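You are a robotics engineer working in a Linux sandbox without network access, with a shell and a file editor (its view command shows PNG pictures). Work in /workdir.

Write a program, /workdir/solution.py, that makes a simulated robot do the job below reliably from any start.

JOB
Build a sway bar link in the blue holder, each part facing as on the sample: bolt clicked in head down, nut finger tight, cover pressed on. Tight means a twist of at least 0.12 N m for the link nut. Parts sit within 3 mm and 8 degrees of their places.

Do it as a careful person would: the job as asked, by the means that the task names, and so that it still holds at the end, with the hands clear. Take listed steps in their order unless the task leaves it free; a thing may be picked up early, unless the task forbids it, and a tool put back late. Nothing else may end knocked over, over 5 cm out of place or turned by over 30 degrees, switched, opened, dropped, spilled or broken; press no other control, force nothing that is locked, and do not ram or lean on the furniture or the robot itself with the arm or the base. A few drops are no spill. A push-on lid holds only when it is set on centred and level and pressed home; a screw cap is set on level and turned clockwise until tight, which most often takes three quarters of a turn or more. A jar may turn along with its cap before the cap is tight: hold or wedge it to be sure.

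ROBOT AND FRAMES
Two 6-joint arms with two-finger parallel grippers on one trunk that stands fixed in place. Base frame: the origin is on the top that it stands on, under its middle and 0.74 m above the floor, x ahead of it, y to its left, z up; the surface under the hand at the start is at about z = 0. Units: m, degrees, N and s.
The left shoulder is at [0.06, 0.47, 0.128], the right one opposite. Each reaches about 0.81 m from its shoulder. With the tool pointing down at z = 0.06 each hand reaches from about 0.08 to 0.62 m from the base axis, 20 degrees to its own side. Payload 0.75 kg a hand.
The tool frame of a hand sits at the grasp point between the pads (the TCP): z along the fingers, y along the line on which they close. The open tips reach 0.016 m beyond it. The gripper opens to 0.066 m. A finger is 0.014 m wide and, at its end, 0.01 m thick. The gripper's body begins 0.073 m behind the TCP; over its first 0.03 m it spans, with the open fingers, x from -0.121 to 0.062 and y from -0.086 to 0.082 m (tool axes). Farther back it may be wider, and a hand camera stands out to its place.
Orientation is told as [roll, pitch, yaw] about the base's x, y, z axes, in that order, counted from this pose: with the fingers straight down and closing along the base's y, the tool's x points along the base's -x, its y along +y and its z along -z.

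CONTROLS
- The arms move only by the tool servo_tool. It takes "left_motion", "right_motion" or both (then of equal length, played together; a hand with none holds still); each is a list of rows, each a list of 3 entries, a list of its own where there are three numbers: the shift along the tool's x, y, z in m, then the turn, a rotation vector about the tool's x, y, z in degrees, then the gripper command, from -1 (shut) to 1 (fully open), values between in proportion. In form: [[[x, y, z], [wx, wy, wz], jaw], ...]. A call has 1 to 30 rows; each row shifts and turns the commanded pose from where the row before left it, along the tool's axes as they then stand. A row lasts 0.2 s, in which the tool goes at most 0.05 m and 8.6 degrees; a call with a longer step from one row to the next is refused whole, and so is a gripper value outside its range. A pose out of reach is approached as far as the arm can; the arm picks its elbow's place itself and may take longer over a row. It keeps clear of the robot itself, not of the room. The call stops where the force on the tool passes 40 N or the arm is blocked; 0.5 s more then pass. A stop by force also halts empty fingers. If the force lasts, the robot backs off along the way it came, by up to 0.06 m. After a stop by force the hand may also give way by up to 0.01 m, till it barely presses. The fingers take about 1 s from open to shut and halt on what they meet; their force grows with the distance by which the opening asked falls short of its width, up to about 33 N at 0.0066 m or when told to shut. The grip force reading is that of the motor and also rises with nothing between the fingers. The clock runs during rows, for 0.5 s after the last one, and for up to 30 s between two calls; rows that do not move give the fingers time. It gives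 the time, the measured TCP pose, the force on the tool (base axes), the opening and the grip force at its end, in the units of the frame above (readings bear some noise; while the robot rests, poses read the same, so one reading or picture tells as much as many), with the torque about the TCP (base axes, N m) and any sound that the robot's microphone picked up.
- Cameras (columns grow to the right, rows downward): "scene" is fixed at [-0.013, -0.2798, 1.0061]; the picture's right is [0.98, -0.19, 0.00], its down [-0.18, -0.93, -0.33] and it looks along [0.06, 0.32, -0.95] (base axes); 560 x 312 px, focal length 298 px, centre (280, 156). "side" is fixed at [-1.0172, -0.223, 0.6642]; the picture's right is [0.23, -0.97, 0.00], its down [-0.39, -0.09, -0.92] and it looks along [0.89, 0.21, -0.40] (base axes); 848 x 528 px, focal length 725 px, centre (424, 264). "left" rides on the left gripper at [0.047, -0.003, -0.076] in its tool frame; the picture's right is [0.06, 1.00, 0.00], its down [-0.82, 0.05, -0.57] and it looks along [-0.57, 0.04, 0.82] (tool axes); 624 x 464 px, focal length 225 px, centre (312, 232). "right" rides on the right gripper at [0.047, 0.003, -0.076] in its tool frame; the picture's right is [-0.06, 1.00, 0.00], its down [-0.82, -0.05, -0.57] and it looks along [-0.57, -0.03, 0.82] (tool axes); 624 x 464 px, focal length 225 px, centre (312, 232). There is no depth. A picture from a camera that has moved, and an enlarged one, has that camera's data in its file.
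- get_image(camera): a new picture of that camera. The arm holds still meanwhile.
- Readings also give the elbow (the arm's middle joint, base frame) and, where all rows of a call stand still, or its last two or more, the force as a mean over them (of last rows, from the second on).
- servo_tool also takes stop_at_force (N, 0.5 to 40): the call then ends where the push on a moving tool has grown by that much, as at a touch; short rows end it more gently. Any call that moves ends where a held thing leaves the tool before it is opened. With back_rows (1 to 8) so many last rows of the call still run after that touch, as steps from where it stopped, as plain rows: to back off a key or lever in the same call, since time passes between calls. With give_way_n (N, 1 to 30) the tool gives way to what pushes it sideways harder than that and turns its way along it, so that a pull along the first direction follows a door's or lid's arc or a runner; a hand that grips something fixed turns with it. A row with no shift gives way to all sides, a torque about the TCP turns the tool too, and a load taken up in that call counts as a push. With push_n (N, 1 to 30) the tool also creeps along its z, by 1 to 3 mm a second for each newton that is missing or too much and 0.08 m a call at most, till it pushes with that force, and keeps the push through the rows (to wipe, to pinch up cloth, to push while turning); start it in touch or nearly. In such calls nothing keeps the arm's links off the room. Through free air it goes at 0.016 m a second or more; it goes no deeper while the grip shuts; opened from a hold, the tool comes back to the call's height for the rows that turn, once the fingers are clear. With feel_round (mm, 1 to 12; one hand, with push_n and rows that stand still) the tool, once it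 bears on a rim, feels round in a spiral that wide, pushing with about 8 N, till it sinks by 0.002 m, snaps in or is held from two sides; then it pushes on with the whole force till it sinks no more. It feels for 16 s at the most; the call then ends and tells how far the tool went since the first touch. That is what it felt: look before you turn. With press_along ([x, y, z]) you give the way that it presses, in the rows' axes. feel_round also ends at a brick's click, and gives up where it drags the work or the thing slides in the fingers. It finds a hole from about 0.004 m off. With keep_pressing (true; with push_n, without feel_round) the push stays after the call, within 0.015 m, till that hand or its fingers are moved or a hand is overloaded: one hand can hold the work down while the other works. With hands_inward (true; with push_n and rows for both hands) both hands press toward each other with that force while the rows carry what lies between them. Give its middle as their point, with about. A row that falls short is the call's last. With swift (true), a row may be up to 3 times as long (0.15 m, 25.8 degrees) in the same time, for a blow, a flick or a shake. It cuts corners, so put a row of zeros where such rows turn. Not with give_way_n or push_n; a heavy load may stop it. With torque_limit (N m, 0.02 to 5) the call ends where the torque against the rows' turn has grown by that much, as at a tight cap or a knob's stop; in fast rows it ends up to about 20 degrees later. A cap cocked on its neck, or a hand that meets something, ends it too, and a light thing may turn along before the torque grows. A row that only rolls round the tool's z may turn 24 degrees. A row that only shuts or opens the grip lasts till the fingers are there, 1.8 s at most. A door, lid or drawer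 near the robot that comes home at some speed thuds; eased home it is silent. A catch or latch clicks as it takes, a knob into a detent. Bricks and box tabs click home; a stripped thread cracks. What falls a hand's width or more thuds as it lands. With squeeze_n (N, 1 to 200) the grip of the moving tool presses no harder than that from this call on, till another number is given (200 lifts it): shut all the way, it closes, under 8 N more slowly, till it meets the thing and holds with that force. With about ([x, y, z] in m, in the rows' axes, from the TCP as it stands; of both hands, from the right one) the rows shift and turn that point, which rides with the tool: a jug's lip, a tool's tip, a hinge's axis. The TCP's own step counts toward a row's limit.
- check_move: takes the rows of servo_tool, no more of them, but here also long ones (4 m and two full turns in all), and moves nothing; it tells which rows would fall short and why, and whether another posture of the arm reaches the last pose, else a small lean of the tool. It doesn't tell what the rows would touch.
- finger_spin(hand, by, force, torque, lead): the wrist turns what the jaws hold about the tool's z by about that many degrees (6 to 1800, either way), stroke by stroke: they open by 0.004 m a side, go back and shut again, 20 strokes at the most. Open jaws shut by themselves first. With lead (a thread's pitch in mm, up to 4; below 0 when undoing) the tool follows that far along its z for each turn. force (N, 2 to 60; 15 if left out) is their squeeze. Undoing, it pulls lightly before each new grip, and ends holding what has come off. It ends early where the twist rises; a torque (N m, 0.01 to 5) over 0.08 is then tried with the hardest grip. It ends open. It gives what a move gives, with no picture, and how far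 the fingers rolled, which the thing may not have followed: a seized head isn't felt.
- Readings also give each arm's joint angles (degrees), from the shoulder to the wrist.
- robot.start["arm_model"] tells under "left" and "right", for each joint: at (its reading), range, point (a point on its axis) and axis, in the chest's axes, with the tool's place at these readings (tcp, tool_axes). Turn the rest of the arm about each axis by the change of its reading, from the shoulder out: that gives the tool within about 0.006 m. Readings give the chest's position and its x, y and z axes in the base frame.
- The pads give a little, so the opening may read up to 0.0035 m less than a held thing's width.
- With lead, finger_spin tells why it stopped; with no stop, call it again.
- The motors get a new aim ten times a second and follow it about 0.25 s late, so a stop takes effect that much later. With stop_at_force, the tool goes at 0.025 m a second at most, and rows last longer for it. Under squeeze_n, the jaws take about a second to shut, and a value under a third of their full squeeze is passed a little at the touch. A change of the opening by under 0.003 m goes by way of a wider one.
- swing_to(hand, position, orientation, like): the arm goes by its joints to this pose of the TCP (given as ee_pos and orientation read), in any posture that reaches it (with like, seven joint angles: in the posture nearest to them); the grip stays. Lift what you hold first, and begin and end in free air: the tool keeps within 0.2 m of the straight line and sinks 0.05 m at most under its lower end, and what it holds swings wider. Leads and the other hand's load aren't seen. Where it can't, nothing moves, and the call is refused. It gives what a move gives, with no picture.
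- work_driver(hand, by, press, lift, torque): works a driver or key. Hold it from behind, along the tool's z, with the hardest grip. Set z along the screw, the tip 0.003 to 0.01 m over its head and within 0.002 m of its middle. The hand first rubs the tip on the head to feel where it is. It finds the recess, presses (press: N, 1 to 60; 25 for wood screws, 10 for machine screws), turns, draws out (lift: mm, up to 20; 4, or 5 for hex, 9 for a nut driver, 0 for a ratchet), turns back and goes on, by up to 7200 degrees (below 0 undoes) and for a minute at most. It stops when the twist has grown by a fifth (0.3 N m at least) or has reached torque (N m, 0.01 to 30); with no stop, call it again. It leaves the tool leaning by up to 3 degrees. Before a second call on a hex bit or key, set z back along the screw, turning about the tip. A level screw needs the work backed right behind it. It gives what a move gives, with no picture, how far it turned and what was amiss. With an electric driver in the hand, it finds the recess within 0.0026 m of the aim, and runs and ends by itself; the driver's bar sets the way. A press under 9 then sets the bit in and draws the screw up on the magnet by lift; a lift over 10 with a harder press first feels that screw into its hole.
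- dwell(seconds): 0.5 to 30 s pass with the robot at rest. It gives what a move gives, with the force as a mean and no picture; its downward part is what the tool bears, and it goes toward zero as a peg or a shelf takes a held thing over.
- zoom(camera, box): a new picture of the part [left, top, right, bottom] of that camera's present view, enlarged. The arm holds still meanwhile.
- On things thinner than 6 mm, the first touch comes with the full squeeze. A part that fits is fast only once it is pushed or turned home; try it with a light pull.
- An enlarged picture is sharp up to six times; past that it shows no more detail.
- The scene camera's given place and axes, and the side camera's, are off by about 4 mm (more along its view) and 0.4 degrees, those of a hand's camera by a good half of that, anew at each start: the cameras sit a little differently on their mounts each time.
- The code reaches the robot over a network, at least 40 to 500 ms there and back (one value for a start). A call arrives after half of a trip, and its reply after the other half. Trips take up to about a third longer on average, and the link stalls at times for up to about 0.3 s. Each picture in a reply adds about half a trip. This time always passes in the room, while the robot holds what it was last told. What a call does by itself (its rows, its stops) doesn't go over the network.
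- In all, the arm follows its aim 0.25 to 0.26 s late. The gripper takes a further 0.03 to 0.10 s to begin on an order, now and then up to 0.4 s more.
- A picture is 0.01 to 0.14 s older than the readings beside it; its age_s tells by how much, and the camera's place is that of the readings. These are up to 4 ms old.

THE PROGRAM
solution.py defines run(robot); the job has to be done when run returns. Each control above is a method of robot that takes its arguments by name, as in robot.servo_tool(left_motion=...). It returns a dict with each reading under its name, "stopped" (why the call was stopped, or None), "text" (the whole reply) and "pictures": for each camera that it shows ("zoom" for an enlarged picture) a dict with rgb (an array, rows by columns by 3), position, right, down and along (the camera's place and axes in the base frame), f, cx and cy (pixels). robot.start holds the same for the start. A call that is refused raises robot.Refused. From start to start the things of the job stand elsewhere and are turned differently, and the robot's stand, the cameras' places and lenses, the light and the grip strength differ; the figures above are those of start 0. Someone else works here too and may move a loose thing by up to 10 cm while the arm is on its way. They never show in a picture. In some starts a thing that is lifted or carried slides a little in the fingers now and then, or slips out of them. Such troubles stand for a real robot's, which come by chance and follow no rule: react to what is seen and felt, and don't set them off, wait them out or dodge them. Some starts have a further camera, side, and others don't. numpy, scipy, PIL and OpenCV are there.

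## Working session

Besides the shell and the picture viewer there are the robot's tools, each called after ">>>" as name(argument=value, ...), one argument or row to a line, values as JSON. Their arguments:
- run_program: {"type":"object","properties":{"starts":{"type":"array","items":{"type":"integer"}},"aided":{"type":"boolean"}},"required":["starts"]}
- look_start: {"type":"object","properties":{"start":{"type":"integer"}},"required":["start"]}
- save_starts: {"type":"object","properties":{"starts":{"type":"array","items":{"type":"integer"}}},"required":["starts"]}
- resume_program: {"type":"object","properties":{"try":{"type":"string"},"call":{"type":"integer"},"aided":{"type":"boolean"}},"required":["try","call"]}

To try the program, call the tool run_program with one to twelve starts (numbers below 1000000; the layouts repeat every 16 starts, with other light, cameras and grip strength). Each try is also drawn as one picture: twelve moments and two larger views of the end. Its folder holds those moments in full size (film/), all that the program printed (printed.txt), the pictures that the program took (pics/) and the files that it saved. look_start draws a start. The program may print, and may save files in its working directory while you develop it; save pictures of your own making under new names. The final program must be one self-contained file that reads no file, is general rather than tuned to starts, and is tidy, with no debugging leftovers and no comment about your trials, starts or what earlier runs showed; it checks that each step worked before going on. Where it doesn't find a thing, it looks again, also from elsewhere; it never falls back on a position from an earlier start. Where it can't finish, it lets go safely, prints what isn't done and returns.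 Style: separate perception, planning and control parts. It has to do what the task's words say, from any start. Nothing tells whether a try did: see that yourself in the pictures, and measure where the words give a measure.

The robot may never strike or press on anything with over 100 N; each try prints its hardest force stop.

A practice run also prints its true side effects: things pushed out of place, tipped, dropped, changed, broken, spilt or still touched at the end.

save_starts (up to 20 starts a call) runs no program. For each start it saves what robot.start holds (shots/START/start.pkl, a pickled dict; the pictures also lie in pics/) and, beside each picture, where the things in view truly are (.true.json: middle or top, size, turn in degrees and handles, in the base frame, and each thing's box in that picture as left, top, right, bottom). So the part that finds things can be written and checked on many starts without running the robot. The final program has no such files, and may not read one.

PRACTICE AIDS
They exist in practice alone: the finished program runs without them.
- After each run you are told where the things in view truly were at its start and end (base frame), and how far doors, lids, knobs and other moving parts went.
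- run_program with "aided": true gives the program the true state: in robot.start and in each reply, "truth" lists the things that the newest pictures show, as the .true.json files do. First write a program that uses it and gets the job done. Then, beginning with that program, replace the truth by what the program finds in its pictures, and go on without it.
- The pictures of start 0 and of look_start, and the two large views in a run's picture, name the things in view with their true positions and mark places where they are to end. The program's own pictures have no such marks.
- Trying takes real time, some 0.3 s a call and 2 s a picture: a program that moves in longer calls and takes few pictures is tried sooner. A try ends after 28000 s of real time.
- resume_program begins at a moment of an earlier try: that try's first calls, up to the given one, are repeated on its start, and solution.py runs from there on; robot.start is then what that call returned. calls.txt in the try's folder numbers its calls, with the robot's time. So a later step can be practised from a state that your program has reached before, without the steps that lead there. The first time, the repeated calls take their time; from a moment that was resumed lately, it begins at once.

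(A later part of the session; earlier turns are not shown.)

```bash
cd /workdir/runs; sed -n '/CHECKPOINT step 0/,$p' 037_start80/notes.txt | cut -c1-180 | head -14; echo; for s in 89 92; do sed -n '/CHECKPOINT held nut/,$p' 037_start$s/notes.txt | cut -c1-260 | head -14; echo; done; grep -B7 -m1 -A3 TROUBLE 037_start87/notes.txt | cut -c1-420
```

```text
[47] CHECKPOINT step 0 t=119
[47] TAKE bolt ('bolt board', 3) left cost 0.4 clearance 7 bite 8.0 axis [ 0.03 -0.17 -0.98]
[51] refit bolt 0.55 [-0.72 -1.31 -0.21  0.11 -0.22  0.07] [100.12 203.67  90.79]
[53] refit bolt 0.64 [0.38 0.1  0.13 0.16 0.03 0.01] [100.49 203.77  90.92]
[53] settled 0 [ 0.  -0.  -1.2] 0.25 [0.38 0.08 0.11]
[55] settled 1 [ 0.59  0.03 -0.02] 0.59 [-0.17 -0.04  0.13]
[56] gripped 8.4 [-0.43  0.53  0.09]
[57] TROUBLE the bolt has slipped out of the fingers
[70] sample 0.9444905 1.2621639 [ 0.29 -0.14] [ 0.29 -0.14  0.  ] 0.5070079084857102
[70]    seen spacer [ 286.06 -266.88   27.73] [-0.03  0.06  1.  ] 0.35 0.34
[70]    seen spacer [ 283.54 -254.13   27.38] [ 0.02 -0.07  1.  ] 0.44 0.33
[70]    seen spacer [  97.54 -342.97   27.51] [-0.06  0.01  1.  ] 0.17 0.49
[70]    seen spacer [  81.38 -180.4    27.72] [-0.15  0.01  0.99] 0.27 0.25
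[70]    seen spacer [ 64.88 -31.83  15.53] [ 0.36  0.92 -0.12] 0.28 0.26

[433] CHECKPOINT held nut t=789
[435] load 0.6 [-0.01  0.    0.06 -0.05 -0.02 -0.11] [ 0.04 -0.12 14.13] [ -0.02  -0.16 -57.3 ]
[436] sight 0.74 164 [-0.65 -0.49  0.49  0.17  0.04 -0.01] [118.93 -51.42 174.49]
[440] settled 3 [-0.08 -0.12  0.12] 0.13 [-0.13  0.13  0.03]
[441] load 0.64 [ 0.01 -0.   -0.02  0.07  0.05  0.1 ] [ 0.04 -0.12 14.11] [ -0.06  -0.09 -57.3 ]
[441] settled 0 [-0.34 -0.34  0.27] 0.44 [-0.07  0.34  0.  ]
[442] sunk [-0.25 -0.15 -2.5 ]
[443] STOPPED stopped in row 23 (right hand): the held thing left the tool; the commanded pose is now the measured one
[443] TROUBLE the right arm was stopped: stopped in row 23 (right hand): the held thing left the tool; the commanded pose is now the measured one
[446] REFUSED servo_tool row 2 steps farther than a row can; nothing moved
[446] TROUBLE servo_tool was refused: row 2 steps farther than a row can; nothing moved
[448] REFUSED servo_tool row 2 steps farther than a row can; nothing moved
[448] TROUBLE servo_tool was refused: row 2 steps farther than a row can; nothing moved
[450] REFUSED servo_tool row 2 steps farther than a row can; nothing moved

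[426] CHECKPOINT held nut t=687
[428] load 0.66 [-0.02 -0.    0.06  0.1   0.04  0.  ] [ 0.47 -0.04 13.92] [  0.06  -0.06 -57.3 ]
[429] sight 0.74 155 [-0.39  0.3   0.68 -0.51  0.07 -0.01] [120.33  48.67 174.68]
[433] settled 3 [ 0.17 -0.06  1.45] 0.22 [ 0.05  0.04 -0.06]
[434] load 0.64 [ 0.03  0.   -0.02 -0.14  0.07 -0.07] [ 0.5  -0.03 13.91] [ -0.01  -0.19 -57.3 ]
[434] settled 0 [-0.06 -0.15  1.09] 0.05 [ 0.13 -0.16 -0.09]
[435] sunk [-0.13 -0.   -2.74]
[436] STOPPED stopped in row 18 (right hand): the held thing left the tool; the commanded pose is now the measured one
[436] TROUBLE the right arm was stopped: stopped in row 18 (right hand): the held thing left the tool; the commanded pose is now the measured one
[449] sample 0.8840514 2.2362418 [ 0.33 -0.04] [ 0.34 -0.04  0.  ] 0.5381922601626855
[449]    seen spacer [ 55.88 232.29  36.39] [-0.07  0.04  1.  ] 0.38 0.63
[449]    seen spacer [ 325.67 -149.34   27.54] [-0.14  0.05  0.99] 0.42 0.63
[449]    seen nut [121.13  89.81  16.6 ] [0.88 0.47 0.11] 0.42 0.61
[449]    seen nut [119.65   4.52  12.13] [-0.11  0.13  0.98] 0.41 0.51

[409] load 0.8 [ 0.02  0.   -0.03 -0.01  0.04  0.  ] [ 1.91 -0.08 10.06] [ 9.65  0.28 56.48]
[410] down [  0.17   1.04 -30.83]
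[415] sight 0.79 229 [-0.37  1.1  -0.12 -0.22  0.03  0.  ] [ 77.14 -44.75 160.88]
[415] CHECKPOINT step 9 t=736
[415] TAKE washer ('nut board', 2) right cost 2.5 clearance 7 bite 3.8 axis [-0.17 -0.01 -0.98]
[417] refit washer 0.8 [-0.34 -2.13 -0.41 -0.17 -0.36 -0.  ] [ 159.96 -343.11   17.19]
[418] STOPPED right hand out of reach, approached as far as the arm can: row 5 (row 5: the arm would meet the robot's body; short by 0.007 m and 0.0 degrees)
[418] TROUBLE the right arm was stopped: out of reach
[431] sample 0.8697747 2.312191 [ 0.29 -0.13] [ 0.3  -0.13  0.  ] 0.5493124895790182
[431]    seen spacer [ 50.84 -26.92  15.69] [ 0.57  0.76 -0.31] 0.28 0.61
[431]    seen spacer [ 166.16 -416.49   27.49] [-0.13  0.01  0.99] 0.22 0.42
```

```bash
cd /workdir/runs; for s in 82 90; do grep -B7 -m1 -A2 TROUBLE 037_start$s/notes.txt | cut -c1-170; echo; done;  grep -B12 -A6 TROUBLE 037_start84/notes.txt | cut -c1-190
```

```text
[126] CHECKPOINT step 2 t=243
[128] examined bushing [155.39 321.01  12.9 ] [0.23 0.87 0.44] -> [155.45 320.44  13.67] [0.23 0.89 0.38] [(0.72, 67), (0.34, 129), (0.72, 67), (0.31, 108), (0.3, 132)]
[128] TAKE bushing None left cost 3.1 clearance 7 bite 7.0 axis [-0.18 -0.09 -0.98]
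[130] refit bushing 0.68 [-0.1   0.38 -0.72  0.23 -0.05 -0.02] [155.35 320.81  12.95]
[132] refit bushing 0.61 [-0.11 -0.39  0.   -0.02 -0.01  0.02] [155.24 320.43  12.95]
[134] settled 2 [-0.49 -0.39 -0.4 ] 0.64 [ 0.4  -0.25 -0.31]
[135] STOPPED stops so far: 1, the hardest at 44 N | stopped in row 7 (left hand): the force on the tool passed its limit at 44 N (the readings are from after the stop); 
[135] TROUBLE the left arm was stopped: stopped in row 7 (left hand): the force on the tool passed its limit at 44 N (the readings are from after the stop); the commanded
[148] sample 0.9229811 2.4808793 [ 0.33 -0.04] [ 0.34 -0.04  0.  ] 0.6182043973423537
[148]    seen spacer [ 31.72 -46.82   7.52] [-0.92 -0.37 -0.13] 0.22 0.55

[450]    twist -82 0.09 16.0 200.5
[451]    twist -65 0.08 16.0 200.5
[452]    twist -48 0.17 16.0 200.6
[453]    twist -31 0.08 16.0 200.3
[454]    twist -14 0.07 16.0 200.0
[455] STOPPED stops so far: 1, the hardest at 40 N | stopped in row 1 (right hand): the force on the tool passed its limit at 40 N (the readings are from after the stop);
[455] twist the right arm was stopped: stopped in row 1 (right hand): the force on the tool passed its limit at 40 N (the readings are from after the stop); the commanded
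[455] TROUBLE the right arm was stopped: stopped in row 1 (right hand): the force on the tool passed its limit at 40 N (the readings are from after the stop); the command
[469] sample 0.9291787 2.5299985 [ 0.33 -0.04] [ 0.34 -0.04  0.01] 0.66119306592298
[469]    seen spacer [-46.16  35.19  27.45] [0.06 0.06 1.  ] 0.1 0.28

[148] settled 1 [ 0.07 -0.12 -1.19] 0.28 [ 0.08  0.16 -0.14]
[149] load 0.62 [-0.   -0.01 -0.    0.01 -0.01 -0.  ] [ 2.06 -0.15  9.94] [ -9.77   0.22 -56.46]
[150] settled 1 [ 0.39  0.59 -1.67] 0.5 [ 0.37  0.1  -0.14]
[151] load 0.62 [ 0.    0.   -0.   -0.01 -0.    0.  ] [ 2.07 -0.14  9.93] [ -9.77   0.22 -56.46]
[156] settled 5 [0.09 0.32 0.24] 0.36 [ 0.78  0.09 -0.13]
[157] load 0.62 [-0.    0.    0.   -0.01 -0.    0.  ] [ 2.06 -0.14  9.94] [ -9.77   0.21 -56.46]
[158] sunk [ 0.43  0.94 -2.16]
[159] pressed 6 [ 0.33  1.04 -2.26] [ -2.5 -12.8   2.2]
[160] pressed 7 [ 0.21  1.28 -2.66] [ -3.1 -18.4  -0.6]
[161] pressed 9 [-0.31  1.56 -7.18] [ -3.9 -15.    0.1]
[162]    unsure 0.28
[162] load 0.36 [ 0.2  -0.11 -0.16 -0.11 15.37  0.04] [ 2.26 -0.25  9.78] [-24.38   0.1  -51.85]
[162] TROUBLE the bushing has turned in the fingers
[163] OFFER right cost 0.7 [81.67  6.06 90.29 -0.72 58.47  1.91]
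[163] CHECKPOINT held bushing t=341
[165]    unsure 0.33
[165] load 0.56 [  -7.38    0.37   -6.6    -3.5  -155.57   -4.15] [-5.12  0.12  3.18] [43.49 -3.8  37.11]
[166] sight 0.67 210 [ 0.5   0.59  0.74 -0.14  0.05  0.  ] [131.89   1.35 174.74]
[166] TROUBLE a pose lies beyond the right arm's reach
[167] SET DOWN [258.12  -0.12  20.31] axis [-0.64  0.   -0.77] tilt 90.47110305801135
[170] settled 1 [ 0.61 -0.07 -0.57] 0.62 [0.29 0.13 0.36]
[174] examined bushing [259.39   0.07  15.16] [-1.   -0.06 -0.01] -> [251.29  -0.36  13.11] [0.93 0.03 0.36] [(0.42, 69), (0.27, 104), (0.29, 127), (0.27, 104), (0.27, 81)]
[174] TAKE bushing None right cost 1.0 clearance 7 bite 7.0 axis [-0.63 -0.02 -0.78]
[176] refit bushing 0.66 [-0.25 -1.81  1.35  0.97 -1.87 -2.41] [251.04  -2.17  14.46]
[178] refit bushing 0.64 [ 0.02 -0.17 -0.07  0.02  0.01 -0.04] [251.07  -2.34  14.39]
```

```bash
cd /workdir; wc -l src/*.py; cat dev/mk.sh; cat dev/xlib.py; ls runs | tail -12
```

```text
   110 src/a1_geom.py
    60 src/a2_arm.py
   145 src/b_shapes.py
   215 src/c_fit.py
    84 src/d_models.py
   147 src/e_calib.py
    83 src/f_eyes.py
   263 src/g_detect.py
   194 src/h_space.py
   221 src/i_scene.py
   328 src/j_plan.py
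   223 src/k_hand.py
   149 src/l_rig.py
   149 src/m_skills.py
   216 src/n_build.py
   111 src/o_job.py
  2698 total
#!/bin/bash
cd /workdir/dev; (echo "import os;os.environ['OPENBLAS_NUM_THREADS']='1'"; cat ../src/*.py xlib.py $@) > ../solution.py; python3 -m pyflakes ../solution.py 2>/dev/null | grep -v 'imported but' ; python3 -c "import ast;ast.parse(open('../solution.py').read())"


import time,pickle,os,sys,traceback,io
np.set_printoptions(precision=2,suppress=True,linewidth=200)
class Log:
    def __init__(s,robot): s.r=robot;s.L=[];s.start=robot.start;s.Refused=robot.Refused;s.n=0;s.tag=None;s.truth=robot.start.get('truth');s.clock=0
    def __getattr__(s,n):
        def f(**k):
            t=time.time();s.n+=1
            try: r=getattr(s.r,n)(**k)
            except s.Refused as e: note('REFUSED',n,e);raise
            e={kk:v for kk,v in r.items() if kk!='pictures'}
            e['cams']={c:{kk:v for kk,v in p.items() if kk!='rgb'} for c,p in r.get('pictures',{}).items()}
            for c,p in r.get('pictures',{}).items(): cv2.imwrite('im_%04d.png'%s.n,p['rgb'][:,:,::-1])
            if r.get('truth'): s.truth=r['truth']
            s.clock=r.get('clock',s.clock)
            s.L.append(dict(n=s.n,fn=n,args=k,r=e,wall=time.time()-t,t0=t,tag=s.tag))
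            return r
        return f
    def save(s): pickle.dump(s.L,open('log.pkl','wb'))
LOG=None
def note(*a):
    with open('notes.txt','a') as f: print('[%d]'%(LOG.n if LOG else 0),*a,file=f)
def _named(): return {k:v for k,v in globals().items() if isinstance(v,(Kind,Shape,type)) and (not isinstance(v,type) or v.__module__==__name__)}
class _P(pickle.Pickler):
    def persistent_id(s,o):
        if o is LOG: return 'LOG'
        if isinstance(o,(Kind,Shape,type)):
            for k,v in _named().items():
                if v is o: return k
class _U(pickle.Unpickler):
    def persistent_load(s,k): return globals()[k]
def checkpoint(obj,tag=''):
    def slim(v): v.blurred={}
    for v in getattr(obj,'rig',obj).eyes.lenses.values(): slim(v)
    with open('ck_%04d.pkl'%LOG.n,'wb') as f: _P(f).dump(obj)
    note('CHECKPOINT',tag,'t=%.0f'%LOG.clock);LOG.save()
def restore(run,n):
    if LOG: LOG.n=n
    return _U(open('/workdir/runs/%s/ck_%04d.pkl'%(run,n),'rb')).load()
def run(robot):
    global LOG
    LOG=L=Log(robot);pickle.dump(robot.start,open('start.pkl','wb'))
    try: main(L)
    except Exception: note(traceback.format_exc());print(traceback.format_exc()[-500:])
    finally: L.save()
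def tr(name,near=None):
    return [(t['centre'],t.get('tilt'),t.get('foot_top_z'),t['yaw']) for t in LOG.truth or [] if name in t['name'] and (near is None or norm(flat(np.array(t['centre'])-near))<0.03)]
def refoot(rig,foot):
    c=rig.calibration;c.footing={'left':np.zeros(3),'right':np.r_[foot,0]*MM}
    c.told_mount['right'].p[:2]=(0.047,0.0029)
    for s in c.sightings:
        if s.source=='right': s.q=joints_for('right',s.told*c.told_mount['right'].inv)
    c.solve();c.solve();h=rig.hands['right']
    h.q=joints_for('right',tool_at('right',h.q).moved(c.footing['right']));h.aim=joints_for('right',tool_at('right',h.aim).moved(c.footing['right']))
    for p,st in zip(rig.scene.stack,STEPS): p.pose=st.seat(rig.scene.fixture('holder'))
    rig.scene.expect_pegged_parts()
def quiet():
    global note
    old=note
    def note(*a):
        if a[0] not in ('   nudge',): old(*a)
def brief(r): return ' | '.join(l for l in r['text'].splitlines() if not re.match(r'(left|right)_|chest|clock|(left|right) joints',l))[:700]
033_start81
034_start81
035_start81
036_start88
037_start80
037_start82
037_start84
037_start85
037_start87
037_start89
037_start90
037_start92
```

```bash
cd /workdir; cat src/k_hand.py src/o_job.py
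```

```text
# ======================================================================
# Control: one arm
# ======================================================================

SHOULDER_ONLY = np.eye(6)[1]


class Link:
    """Passes calls on to the robot, and keeps what its microphone picks up."""

    def __init__(self, robot):
        self.robot, self.start, self.sounds = robot, robot.start, []

    def __call__(self, control, **arguments):
        try:
            reply = getattr(self.robot, control)(**arguments)
        except self.robot.Refused as refusal:
            raise Stuck(f"{control} was refused: {refusal}") from None
        for line in reply["text"].splitlines():
            if line.startswith("heard:"):
                self.sounds += re.findall(r"[a-z]+", line[6:])
                note('HEARD', line)
        return reply

    def latched(self, since=0):
        """Whether the last catch that was heard, from a count of sounds on, snapped in rather than popped out."""
        return [sound for sound in self.sounds[since:] if sound in ("snap", "pop")][-1:] == ["snap"]


class Hand:
    """Moves one arm by true poses, allowing for the lag that weight and friction leave in its joints."""

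    def __init__(self, link, side, calibration):
        self.link, self.side, self.calibration = link, side, calibration
        self.jaw, self.load, self.drift, self.adrift = 1.0, None, np.zeros(6), False
        self.read(link.start)
        self.aim = self.q + self.lag(self.q, 0)

    def read(self, reply):
        self.q = self.calibration.joints(reply, self.side)
        self.width = float(reply[self.side + "_width"])
        self.posture = [float(angle) for angle in reply[self.side + "_joint angles"]]
        self.force = np.array(reply[self.side + "_force"], float)  #D
        self.torque = np.array(reply[self.side + "_wrist_torque"], float)  #D
        return reply

    @property
    def pose(self):
        return self.calibration.tool(self.side, self.q)

    @property
    def true_joints(self):
        return self.q + self.calibration.slip(self.side)

    @property
    def parked(self):
        return norm(self.pose.p - PARKED[self.side].p) < 0.05

    @property
    def opening(self):
        return (self.jaw + 1) / 2 * FULL_WIDTH

    def read_joints(self, pose):
        q = joints_for(self.side, pose)
        if q is None:
            raise Stuck(f"a pose lies beyond the {self.side} arm's reach")
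        return q - self.calibration.slip(self.side)

    @staticmethod
    def play(q):
        """Half the range of commands over which friction holds each joint."""
        return np.array([0.12, 0.8 + 0.6 * np.sin(q[1] + UPPER_ARM_BEND), 0.25, 0.15, 0.2, 0.15]) * DEG

    def lag(self, q, way):
        """Command less reading at which each joint slips forward (way 1), slips back (-1) or holds best (0)."""
        play = self.play(q)
        return self.drift + way * play - np.array([0, play[1] + 0.15 * DEG, 0.3 * DEG, 0, 0, 0])

    def holding(self):
        """The ways that keep each joint safely at rest for the least change of its command."""
        play = self.play(self.q)
        safe = np.maximum(1 - 0.7 * DEG / play, 0)
        return np.clip((self.aim - self.q - self.lag(self.q, 0)) / play, -safe, safe)

    def learn_drift(self, before, way):
        """After a move in free air, correct the lag by where the joints came to rest."""
        play, strain = self.play(self.q), self.aim - self.q - self.lag(self.q, 0)
        slipped = ((self.q - before) * way > 0.06 * DEG) & (np.abs(way) == 1)
        surplus = strain - np.where(slipped, way * play, np.clip(strain, -play, play))
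        self.drift = np.clip(self.drift + 0.4 * surplus, -1.5 * DEG, 1.5 * DEG)

    def send(self, rows, **options):
        return self.read(self.link("servo_tool", **{self.side + "_motion": rows}, **options))

    def drive(self, aims, step=0.04, rest=0, **options):
        """Take the commanded joints through the aims, then stand still for so many rows."""
        joints = [self.aim]
        for aim in aims:
            last = joints[-1]
            move = tool_at(self.side, aim).minus(tool_at(self.side, last))
            count = max(stride(last, aim) / step, norm(move[:3]) / step, norm(move[3:]) / (7 * DEG),
                        np.abs(aim - last).max() / (7 * DEG))
            joints += list(np.linspace(last, aim, int(count) + 2)[1:])
        joints += [joints[-1]] * rest
        while len(joints) > 1:
            poses = [tool_at(self.side, q) for q in joints[:31]]
            moves = [a.inv * b for a, b in zip(poses, poses[1:])]
            reply = self.send([[m.p.tolist(), (rotvec(m.R) / DEG).tolist(), self.jaw] for m in moves], **options)
            if reply["stopped"] or "out of reach" in reply["text"]:
                note('STOPPED', brief(reply))
                self.aim, self.adrift = self.q + self.lag(self.q, 0), True
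                raise Halted(f"the {self.side} arm was stopped: {reply['stopped'] or 'out of reach'}")
            joints = joints[len(moves):]
            self.aim = joints[0]

    def anchor(self):
        """In free air, set the commanded pose to a known one."""
        self.drift, self.adrift = np.zeros(6), False
        self.aim = self.q + self.lag(self.q, 0)
        pose = tool_at(self.side, self.aim).moved(-self.calibration.footing[self.side])
        angles = Rotation.from_matrix(pose.R @ DOWN).as_euler("xyz", degrees=True)
        self.read(self.link("swing_to", hand=self.side, position=pose.p.tolist(), orientation=angles.tolist(),
                            like=self.posture))

    def through(self, joints, step, free=True):
        """Go through postures as they are read, each joint led by the lag that its way of turning calls for."""
        aims, way = [], None
        for a, b in zip(joints, joints[1:]):
            last, way = way, np.clip((b - a) * LEVERS / (0.1 * stride(a, b) + 1e-9), -1, 1)
            if last is None or np.abs(way - last).max() > 0.7:
                aims.append(a + self.lag(a, way))
            aims.append(b + self.lag(b, way))
        self.drive(aims, step)
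        if free:
            self.learn_drift(joints[-2], way)

    def follow(self, path):
        """Go along true joint waypoints."""
        self.through([q - self.calibration.slip(self.side) for q in path], 0.04)

    def slide(self, goal, step=0.01, free=True):
        """Go straight to a pose."""
        start = self.pose
        shares = np.linspace(0, 1, int(norm(goal.p - start.p) / 0.015) + 2)
        self.through([self.read_joints(start.toward(goal, share)) for share in shares], step, free)

    def open(self, width, rest=3, **options):
        self.set_opening(width)
        self.drive([], rest=rest, **options)

    def set_opening(self, width):
        """Have the fingers go to a width during the next move."""
        self.jaw = float(np.clip(2 * width / FULL_WIDTH - 1, -1, 1))

    def nudge(self, turn, rest=0):
        """Slowly turn some joints and hold the others; returns the way that each was led."""
        way = np.where(turn != 0, np.sign(turn), self.holding())
        self.drive([self.q + turn + self.lag(self.q, way)], 0.004, rest)
        return way

    def relax(self):
        """Command what keeps every joint where it is."""
        self.nudge(np.zeros(6))

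    def raised(self, goal, height, point=(0, 0, 0)):
        """The pose from which the shoulder alone lowers a point of the tool by a height into the goal."""
        q = self.read_joints(goal) + self.calibration.slip(self.side)
        return tool_at(self.side, q + SHOULDER_ONLY * height / joint_slope(self.side, q, point)[2, 1])

    def sink(self, depth, point=(0, 0, 0)):
        """Lower a point of the tool by the shoulder alone; what stops it is pressed by about 1 N for each mm left."""
        self.nudge(-SHOULDER_ONLY * depth / joint_slope(self.side, self.true_joints, point)[2, 1], rest=1)

    def settle(self, goal, point=(0, 0, 0), within=0.5 * MM, slack=2 * MM, tries=14):
        """Nudge single joints until a point of the tool is at its place in the goal, or within slack of it on the
        shoulder's arc. Returns how many nudges that took."""
        target = self.read_joints(goal)
        for attempt in range(tries):
            miss, ease = goal(point) - self.pose(point), 1 + attempt / tries
            if norm(miss) > 20 * MM:
                raise Stuck(f"the {self.side} hand does not get where it should")
            slope = joint_slope(self.side, self.true_joints, point)
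            turn = np.zeros(6)
            turn[[1, 3, 4]] = np.linalg.solve(slope[:, [1, 3, 4]], miss)
            lean = angle_between(tool_at(self.side, self.true_joints + turn).axis, goal.axis)
            aside = norm(slope[:2, 3:5] @ turn[3:5])
            spin = (goal.minus(self.pose)[3:]) @ goal.axis
            if aside < within * ease and abs(miss[2]) < slack * ease and lean < 1.5 * DEG * ease and abs(spin) < 2 * DEG:
                note('settled', attempt, miss * 1000, round(aside * 1000, 2), goal.minus(self.pose)[3:] / DEG)
                return attempt
            if lean > 1.3 * DEG * ease:
                turn = target - self.q
            turn[5] = spin * (abs(spin) > 1.2 * DEG)
            worth = np.abs(turn) * np.r_[np.linalg.norm(slope, axis=0)[:5], 1]
            turn *= worth > np.array([within, 0.7 * slack, within, 0.5 * within, 0.5 * within, 0])
            before = self.q
            self.learn_drift(before, self.nudge(turn))
            note('   nudge', miss * 1000, turn / DEG, (self.q - before) / DEG, self.drift / DEG)
        note('UNSETTLED', (goal(point) - self.pose(point)) * 1000, goal.minus(self.pose)[3:] / DEG)
        return tries

    def rise(self, height):
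        """Go straight up, from wherever the arm may be in touch."""
        self.slide(self.pose.moved(height * UP), free=False)
        if self.adrift:
            self.anchor()

    def roll(self, angle):
        """Turn the wrist alone to an angle."""
        self.drive([np.r_[self.aim[:5], angle]])

    def twist(self, angle, torque):
        """Turn the wrist by an angle against a thread; returns whether the torque (N m) ended that."""
        try:
            self.drive([self.aim + angle * np.eye(6)[5]], torque_limit=torque)
        except Halted as halt:
            note('twist', halt, self.q[5] / DEG, self.torque, self.width)
            if "torque" not in str(halt):
                raise
            return True
        return False


# ======================================================================
# Control: the job
# ======================================================================

class Job:
    """Works through the steps, checks each, and gets over what goes wrong on the way."""

    def __init__(self, robot):
        self.rig = Rig(robot)
        self.scene, self.builder, self.done = self.rig.scene, Builder(self.rig), 0

    @property
    def step(self):
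        return STEPS[min(self.done, len(STEPS) - 1)]

    def is_seated(self, step):
        """Whether the newest part of the link is seen in its place, from one of a few sides."""
        seat = step.seat(self.scene.fixture("holder"))
        shape, pose = (BOLT_END, bolt_end(seat.p)) if step.kind is BOLT else (step.kind.shape, seat)
        for turn in np.array([0, 60, -60]) * DEG:
            fit = self.builder.sight(self.rig.look_at(pose.p, 25 * DEG, 0.1, turn), shape, pose, 6 * MM)
            if fit.score > 0.4 and abs(fit.pose.p[2] - pose.p[2]) < 4 * MM:
                return True
        return False

    def confirm(self, step):
        """Make sure that a mounted part sits in its place; one that has come off is taken from the record."""
        if self.is_seated(step):
            return
        self.scene.stack[-1].unseen = True
        self.rig.survey()
        if not self.scene.lacks(step.kind):
            self.scene.stack.pop()
            self.builder.tight &= step.kind is not NUT
            raise Stuck(f"the {step.kind.name} has come off the link")
        if step.kind is not NUT:
            self.builder.push_home(step)
        if not self.is_seated(step):
            raise Stuck(f"the {step.kind.name} is not seen in its place")

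    def work(self, failures):
        step = self.step
        if failures:
            self.recover(failures)
        if len(self.scene.stack) == self.done:
            self.builder.mount(step)
        if step.kind is NUT and not self.builder.tight:
            self.builder.resume_nut()
        self.confirm(step)
        self.scene.stack[-1].unseen = False
        if not self.rig.link.latched():
            self.builder.push_home(step if step.kind is COVER else STEPS[0])
            if not self.rig.link.latched():
                raise Stuck("a part has popped out and does not click in again")

    def free_hands(self):
        for hand in self.rig.hands.values():
            if hand.adrift or not hand.parked:
                self.builder.back_off(hand, self.step)

    def recover(self, failures):
        """Look again for what was lost; a part that keeps failing is set down, to be grasped anew."""
        hand = self.rig.loaded_hand()
        if hand is None:
            self.rig.survey()
        elif failures % 3 == 0 and self.step.kind is not BOLT:
            self.builder.handling.set_down(hand, self.step)

    def persist(self, action, tries):
        """Try an action, which is told how often it has failed, until it works."""
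        for failures in range(tries):
            try:
                if failures:
                    self.free_hands()
                return action(failures)
            except Stuck as trouble:
                note('TROUBLE', trouble)
                if failures == tries - 1:
                    raise
                print(f"Trying again: {trouble}.")

    def build(self):
        self.rig.draw_back()
        self.persist(lambda failures: self.rig.get_bearings(), 3)
        while self.done < len(STEPS):
            checkpoint(self, 'step %d' % self.done)  #D
            self.persist(self.work, 10)
            self.done += 1

    def withdraw(self):
        """Set down whatever is still held, and take the hands away from the work."""
        with suppress(Stuck):
            self.free_hands()
        for hand in self.rig.hands.values():
            with suppress(Stuck):
                if hand.load:
                    self.builder.handling.set_down(hand, self.step)
            with suppress(Stuck):
                self.rig.park(hand)


def main(robot):
    job = Job(robot)
    try:
        job.build()
        print("The link is built: bolt clicked in, nut tight, cover pressed on.")
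    except Stuck as trouble:
        print(f"Stopped, because {trouble}. Not done:", ", ".join(step.kind.name for step in STEPS[job.done:]))
    job.withdraw()
```

```bash
cd /workdir; cat src/n_build.py
```

```text
# ======================================================================
# Control: building the link
# ======================================================================

SEEK = [0.35 * MM * np.sqrt(max(k - 2, 0)) * heading(2.4 * k) for k in range(14)]
STROKE, TWIST_STEP, MOST_TORQUE = 300 * DEG, 17 * DEG, 0.3


class Builder:
    """Puts the parts on the link."""

    def __init__(self, rig):
        self.rig, self.scene, self.eyes, self.planner = rig, rig.scene, rig.eyes, rig.planner
        self.handling, self.tight = Handling(rig), False

    def sight(self, hand, shape, pose, reach):
        """Fit a piece of the link in a picture from a hand's camera."""
        view = self.eyes.at(hand.side, corners(shape, pose), reach + 2 * MM)
        own = [part for part in self.scene.stack if part.kind.shape is (BOLT.shape if shape is BOLT_END else shape)][-1:]
        hiders = self.rig.hiders(hand, pose.p, own)
        prior = spread((3 * MM, 3 * MM, 1.5 * MM), 1.5 * DEG, 20 * DEG)
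        fit = best_of(locate(view, shape, start, prior, reach, hiders) for start in spins(shape, pose))
        note('sight', round(fit.score, 2), fit.count, fit.pose.minus(pose) * np.repeat([1000, 1 / DEG], 3), fit.pose.p * 1000)
        return fit

    def sight_top(self, hand, shape, pose, reach=7 * MM):
        fit = self.sight(hand, shape, pose, reach)
        if fit.score < FOUND:
            raise Stuck("the top of the link is not seen")
        return Pose(rot_z(fit.pose.yaw), fit.pose.p)

    def sight_tip(self, hand, offer):
        """Aim an offer at the top of the link as the hand's own camera sees it."""
        self.rig.travel(hand, self.planner.tip_lookout(hand, offer, self.eyes.lens(hand.side)), 10 * MM)
        self.handling.check_load(hand)
        shape, pose = offer.step.target(offer.place)
        offer.place = self.sight_top(hand, shape, pose)((offer.step.entry - pose.p[2]) * UP)

    def sight_pocket(self, hand, offer):
        """Aim an offer at the holder's pocket as the hand's own camera sees it."""
        self.rig.travel(hand, offer.tool(12 * MM), 8 * MM)
        self.rig.sight_fixture(hand, "holder")
        self.handling.check_load(hand)
        holder = self.scene.fixture("holder")
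        offer.seat, offer.place = offer.step.seat(holder), holder.p + offer.step.entry * UP

    def depth(self, hand, offer):
        return offer.place[2] - hand.pose(offer.mouth)[2]

    def hover(self, hand, offer, shift=0.0):
        """Hold the load just over its entry, where the shoulder alone will lower it in."""
        for looks in range(4):
            goal = hand.raised(offer.tool().moved(shift), 4 * MM, offer.mouth)
            if norm(goal(offer.mouth) - hand.pose(offer.mouth)) > 6 * MM:
                hand.slide(hand.raised(goal, 3 * MM, offer.mouth))
            if not hand.settle(goal, offer.mouth, (0.65 if looks else 0.4) * MM, (2 if looks else 1.5) * MM) and looks:
                return
            self.keep_hold(hand)

    def keep_hold(self, hand):
        if self.handling.check_load(hand) > 8 * DEG:
            raise Stuck(f"the {hand.load.kind.name} has turned in the fingers")

    def enter(self, hand, offer, is_in, presses):
        """Lower the load until it has gone in; where it bears on the rim, lift it and try again."""
        for shift in SEEK:
            self.hover(hand, offer, shift)
            hand.sink(6 * MM - self.depth(hand, offer), offer.mouth)
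            note('sunk', (hand.pose(offer.mouth) - offer.place) * 1000)
            for press in presses:
                if self.depth(hand, offer) > 2 * MM and not is_in():
                    hand.sink(press * MM, offer.mouth)
                    note('pressed', press, (hand.pose(offer.mouth) - offer.place) * 1000, hand.force)
            if is_in():
                return
            hand.sink(-4 * MM - self.depth(hand, offer), offer.mouth)
            self.keep_hold(hand)
        raise Stuck(f"the {offer.step.kind.name} does not go in")

    def hand_over(self, hand, step):
        """From here on the load belongs to the link."""
        pose = hand.pose * hand.load.pose if step.kind is NUT else step.seat(self.scene.fixture("holder"))
        self.scene.stack.append(Part(step.kind, pose, 0.0))
        hand.load = None

    def release(self, hand, offer, height):
        self.hand_over(hand, offer.step)
        hand.relax()
        self.handling.let_go(hand)
        hand.slide(offer.tool(height))

    def click_in(self, hand, offer, presses):
        heard = len(self.rig.link.sounds)
        self.enter(hand, offer, lambda: self.rig.link.latched(heard), presses)

    def seat_bolt(self, hand, offer):
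        self.sight_pocket(hand, offer)
        self.click_in(hand, offer, (7, 10, 13))
        self.release(hand, offer, 25 * MM)

    def thread_on(self, hand, offer):
        self.sight_tip(hand, offer)
        deepest = self.planner.deepest(hand, offer)
        self.enter(hand, offer, lambda: self.depth(hand, offer) > 7 * MM, (6, 7, 9))
        self.keep_hold(hand)
        while deepest - self.depth(hand, offer) > 4 * MM:
            depth = self.depth(hand, offer)
            hand.slide(offer.tool(-min(deepest, depth + 25 * MM)), free=False)
            note('down', (hand.pose(offer.mouth) - offer.place) * 1000)
            if self.depth(hand, offer) < depth + 2 * MM:
                break
        self.release(hand, offer, 8 * MM)

    def start_nut(self, hand, offer):
        """Set the nut on, turn it back till the thread seats, and then forward."""
        self.sight_tip(hand, offer)
        self.enter(hand, offer, lambda: self.depth(hand, offer) > 1.6 * MM, ())
        hand.roll(-STROKE / 2)
        note('rolled back', (hand.pose(offer.mouth) - offer.place) * 1000)
        self.hand_over(hand, offer.step)
        self.run_down(hand)

    def stroke(self, hand, nut):
        """Turn the gripped nut for as far as the wrist goes; returns whether it resisted before that.

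        A tight nut stops the wrist by its torque or, if the grip is too weak for that, forces the pads apart."""
        held, narrowest, resists = hand.pose.inv * nut.pose, hand.width, False
        hand.sink(THREAD_PITCH + 1.3 * MM, held.p)
        while hand.aim[5] < STROKE / 2 and not resists:
            resists = hand.twist(TWIST_STEP, MOST_TORQUE) or hand.width > narrowest + 1 * MM
            narrowest = min(narrowest, hand.width)
            note('   twist %.0f %.2f %.1f %.1f' % (hand.q[5] / DEG, hand.torque[2], hand.width * 1000, hand.pose.p[2] * 1000))
        note('stroke', resists, hand.q[5] / DEG, ((hand.pose * held).p - nut.pose.p) * 1000, (hand.pose * held).p * 1000, hand.torque, hand.width)
        nut.pose = hand.pose * held
        return resists

    def reach_over(self, shape, pose):
        """Bring an empty hand over a piece at the top of the link; returns it, and where its camera sees the piece."""
        side, tool = self.planner.over_link(BOLT_TOP + 16 * MM)
        hand = self.rig.hands[side]
        hand.set_opening(NUT.width + 11 * MM)
        self.rig.travel(hand, tool, 10 * MM)
        pose = self.sight_top(hand, shape, pose)
        hand.settle(tool.moved(flat(pose.p - tool.p)), TIP_Z * UP)
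        return hand, pose

    def grip_nut(self, hand, nut):
        """With the open fingers around the nut, wind the wrist back and shut them on two of its flats."""
        grasp = nut_grasp(nut.pose, waist_toward(hand.side, nut.pose.p) + STROKE / 2 - 20 * DEG)
        hand.roll(hand.read_joints(grasp)[5])
        nut.pose = self.sight_top(hand, NUT.shape, Pose(rot_z(nut.pose.yaw), nut.pose.p), 3 * MM)
        hand.settle(nut_grasp(nut.pose, Pose(grasp.R @ DOWN).yaw), TIP_Z * UP, 0.5 * MM, 0.8 * MM)
        hand.open(0, rest=3)
        note('gripped', round(hand.width * 1000, 1), hand.q[5] / DEG)
        if abs(hand.width - NUT.width) > 2.5 * MM:
            raise Stuck("the fingers do not get hold of the nut")

    def run_down(self, hand):
        """Turn the nut that the fingers grip, stroke by stroke, until it is tight on its seat."""
        nut = self.scene.stack[-1]
        for _ in range(14):
            stopped = self.stroke(hand, nut)
            self.tight = stopped and nut.pose.p[2] < NUT_HEIGHT + 4 * MM
            hand.relax()
            hand.open(NUT.width + 11 * MM)
            if self.tight:
                return hand.rise(self.planner.way_out(hand))
            self.grip_nut(hand, nut)
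        raise Stuck("the nut does not get tight")

    def resume_nut(self):
        nut = self.scene.stack[-1]
        hand, nut.pose = self.reach_over(NUT.shape, Pose(None, nut.pose.p))
        hand.slide(nut_grasp(nut.pose, Pose(hand.pose.R @ DOWN).yaw))
        self.grip_nut(hand, nut)
        self.run_down(hand)

    def press_cover(self, hand, offer):
        self.sight_tip(hand, offer)
        self.click_in(hand, offer, (6, 9, 13, 18))
        hand.sink(6 * MM, offer.mouth)
        self.release(hand, offer, 14 * MM)

    def push_home(self, step):
        """Press on a mounted part with the fingertips; on a ring, they straddle the bolt."""
        seat = step.seat(self.scene.fixture("holder"))
        hand, _ = self.reach_over(*((COVER.shape, seat) if step.kind is COVER else (BOLT_END, bolt_end(seat.p))))
        hand.open({BOLT: 0, COVER: 10 * MM}.get(step.kind, 14 * MM))
        start = hand.pose
        room = start(TIP_Z * UP)[2] - max(step.height + step.kind.half, BOLT_TOP - 0.05)
        for depth in np.arange(room, 0, -10 * MM)[::-1]:
            hand.slide(start.moved(-depth * UP), free=False)
            if hand.pose.p[2] > start.p[2] - depth + 5 * MM:
                break
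        hand.sink(10 * MM, TIP_Z * UP)
        hand.slide(start, free=False)

    def back_off(self, hand, step):
        """Free a hand from where a step broke off; a ring that is on the bolt stays there."""
        if hand.load and hand.width < hand.load.kind.width - 5 * MM:
            hand.load = None
        if hand.load and step.kind not in (BOLT, NUT, COVER):
            place = hand.pose(hand.load.pose.p) - self.scene.fixture("holder").p
            if norm(flat(place)) < 8 * MM and place[2] + step.mouth < BOLT_TOP - 7 * MM:
                self.hand_over(hand, step)
        if hand.load is None and hand.opening < hand.width:
            self.handling.let_go(hand)
        hand.rise(self.planner.way_out(hand))

    def mount(self, step):
        hand, offer = self.handling.fetch(step)
        note('OFFER', hand.side, 'cost %.1f' % offer.cost, joints_for(hand.side, offer.tool()) / DEG)
        checkpoint(self.rig, 'held ' + step.kind.name)  #D
        {BOLT: self.seat_bolt, NUT: self.start_nut, COVER: self.press_cover}.get(step.kind, self.thread_on)(hand, offer)
```

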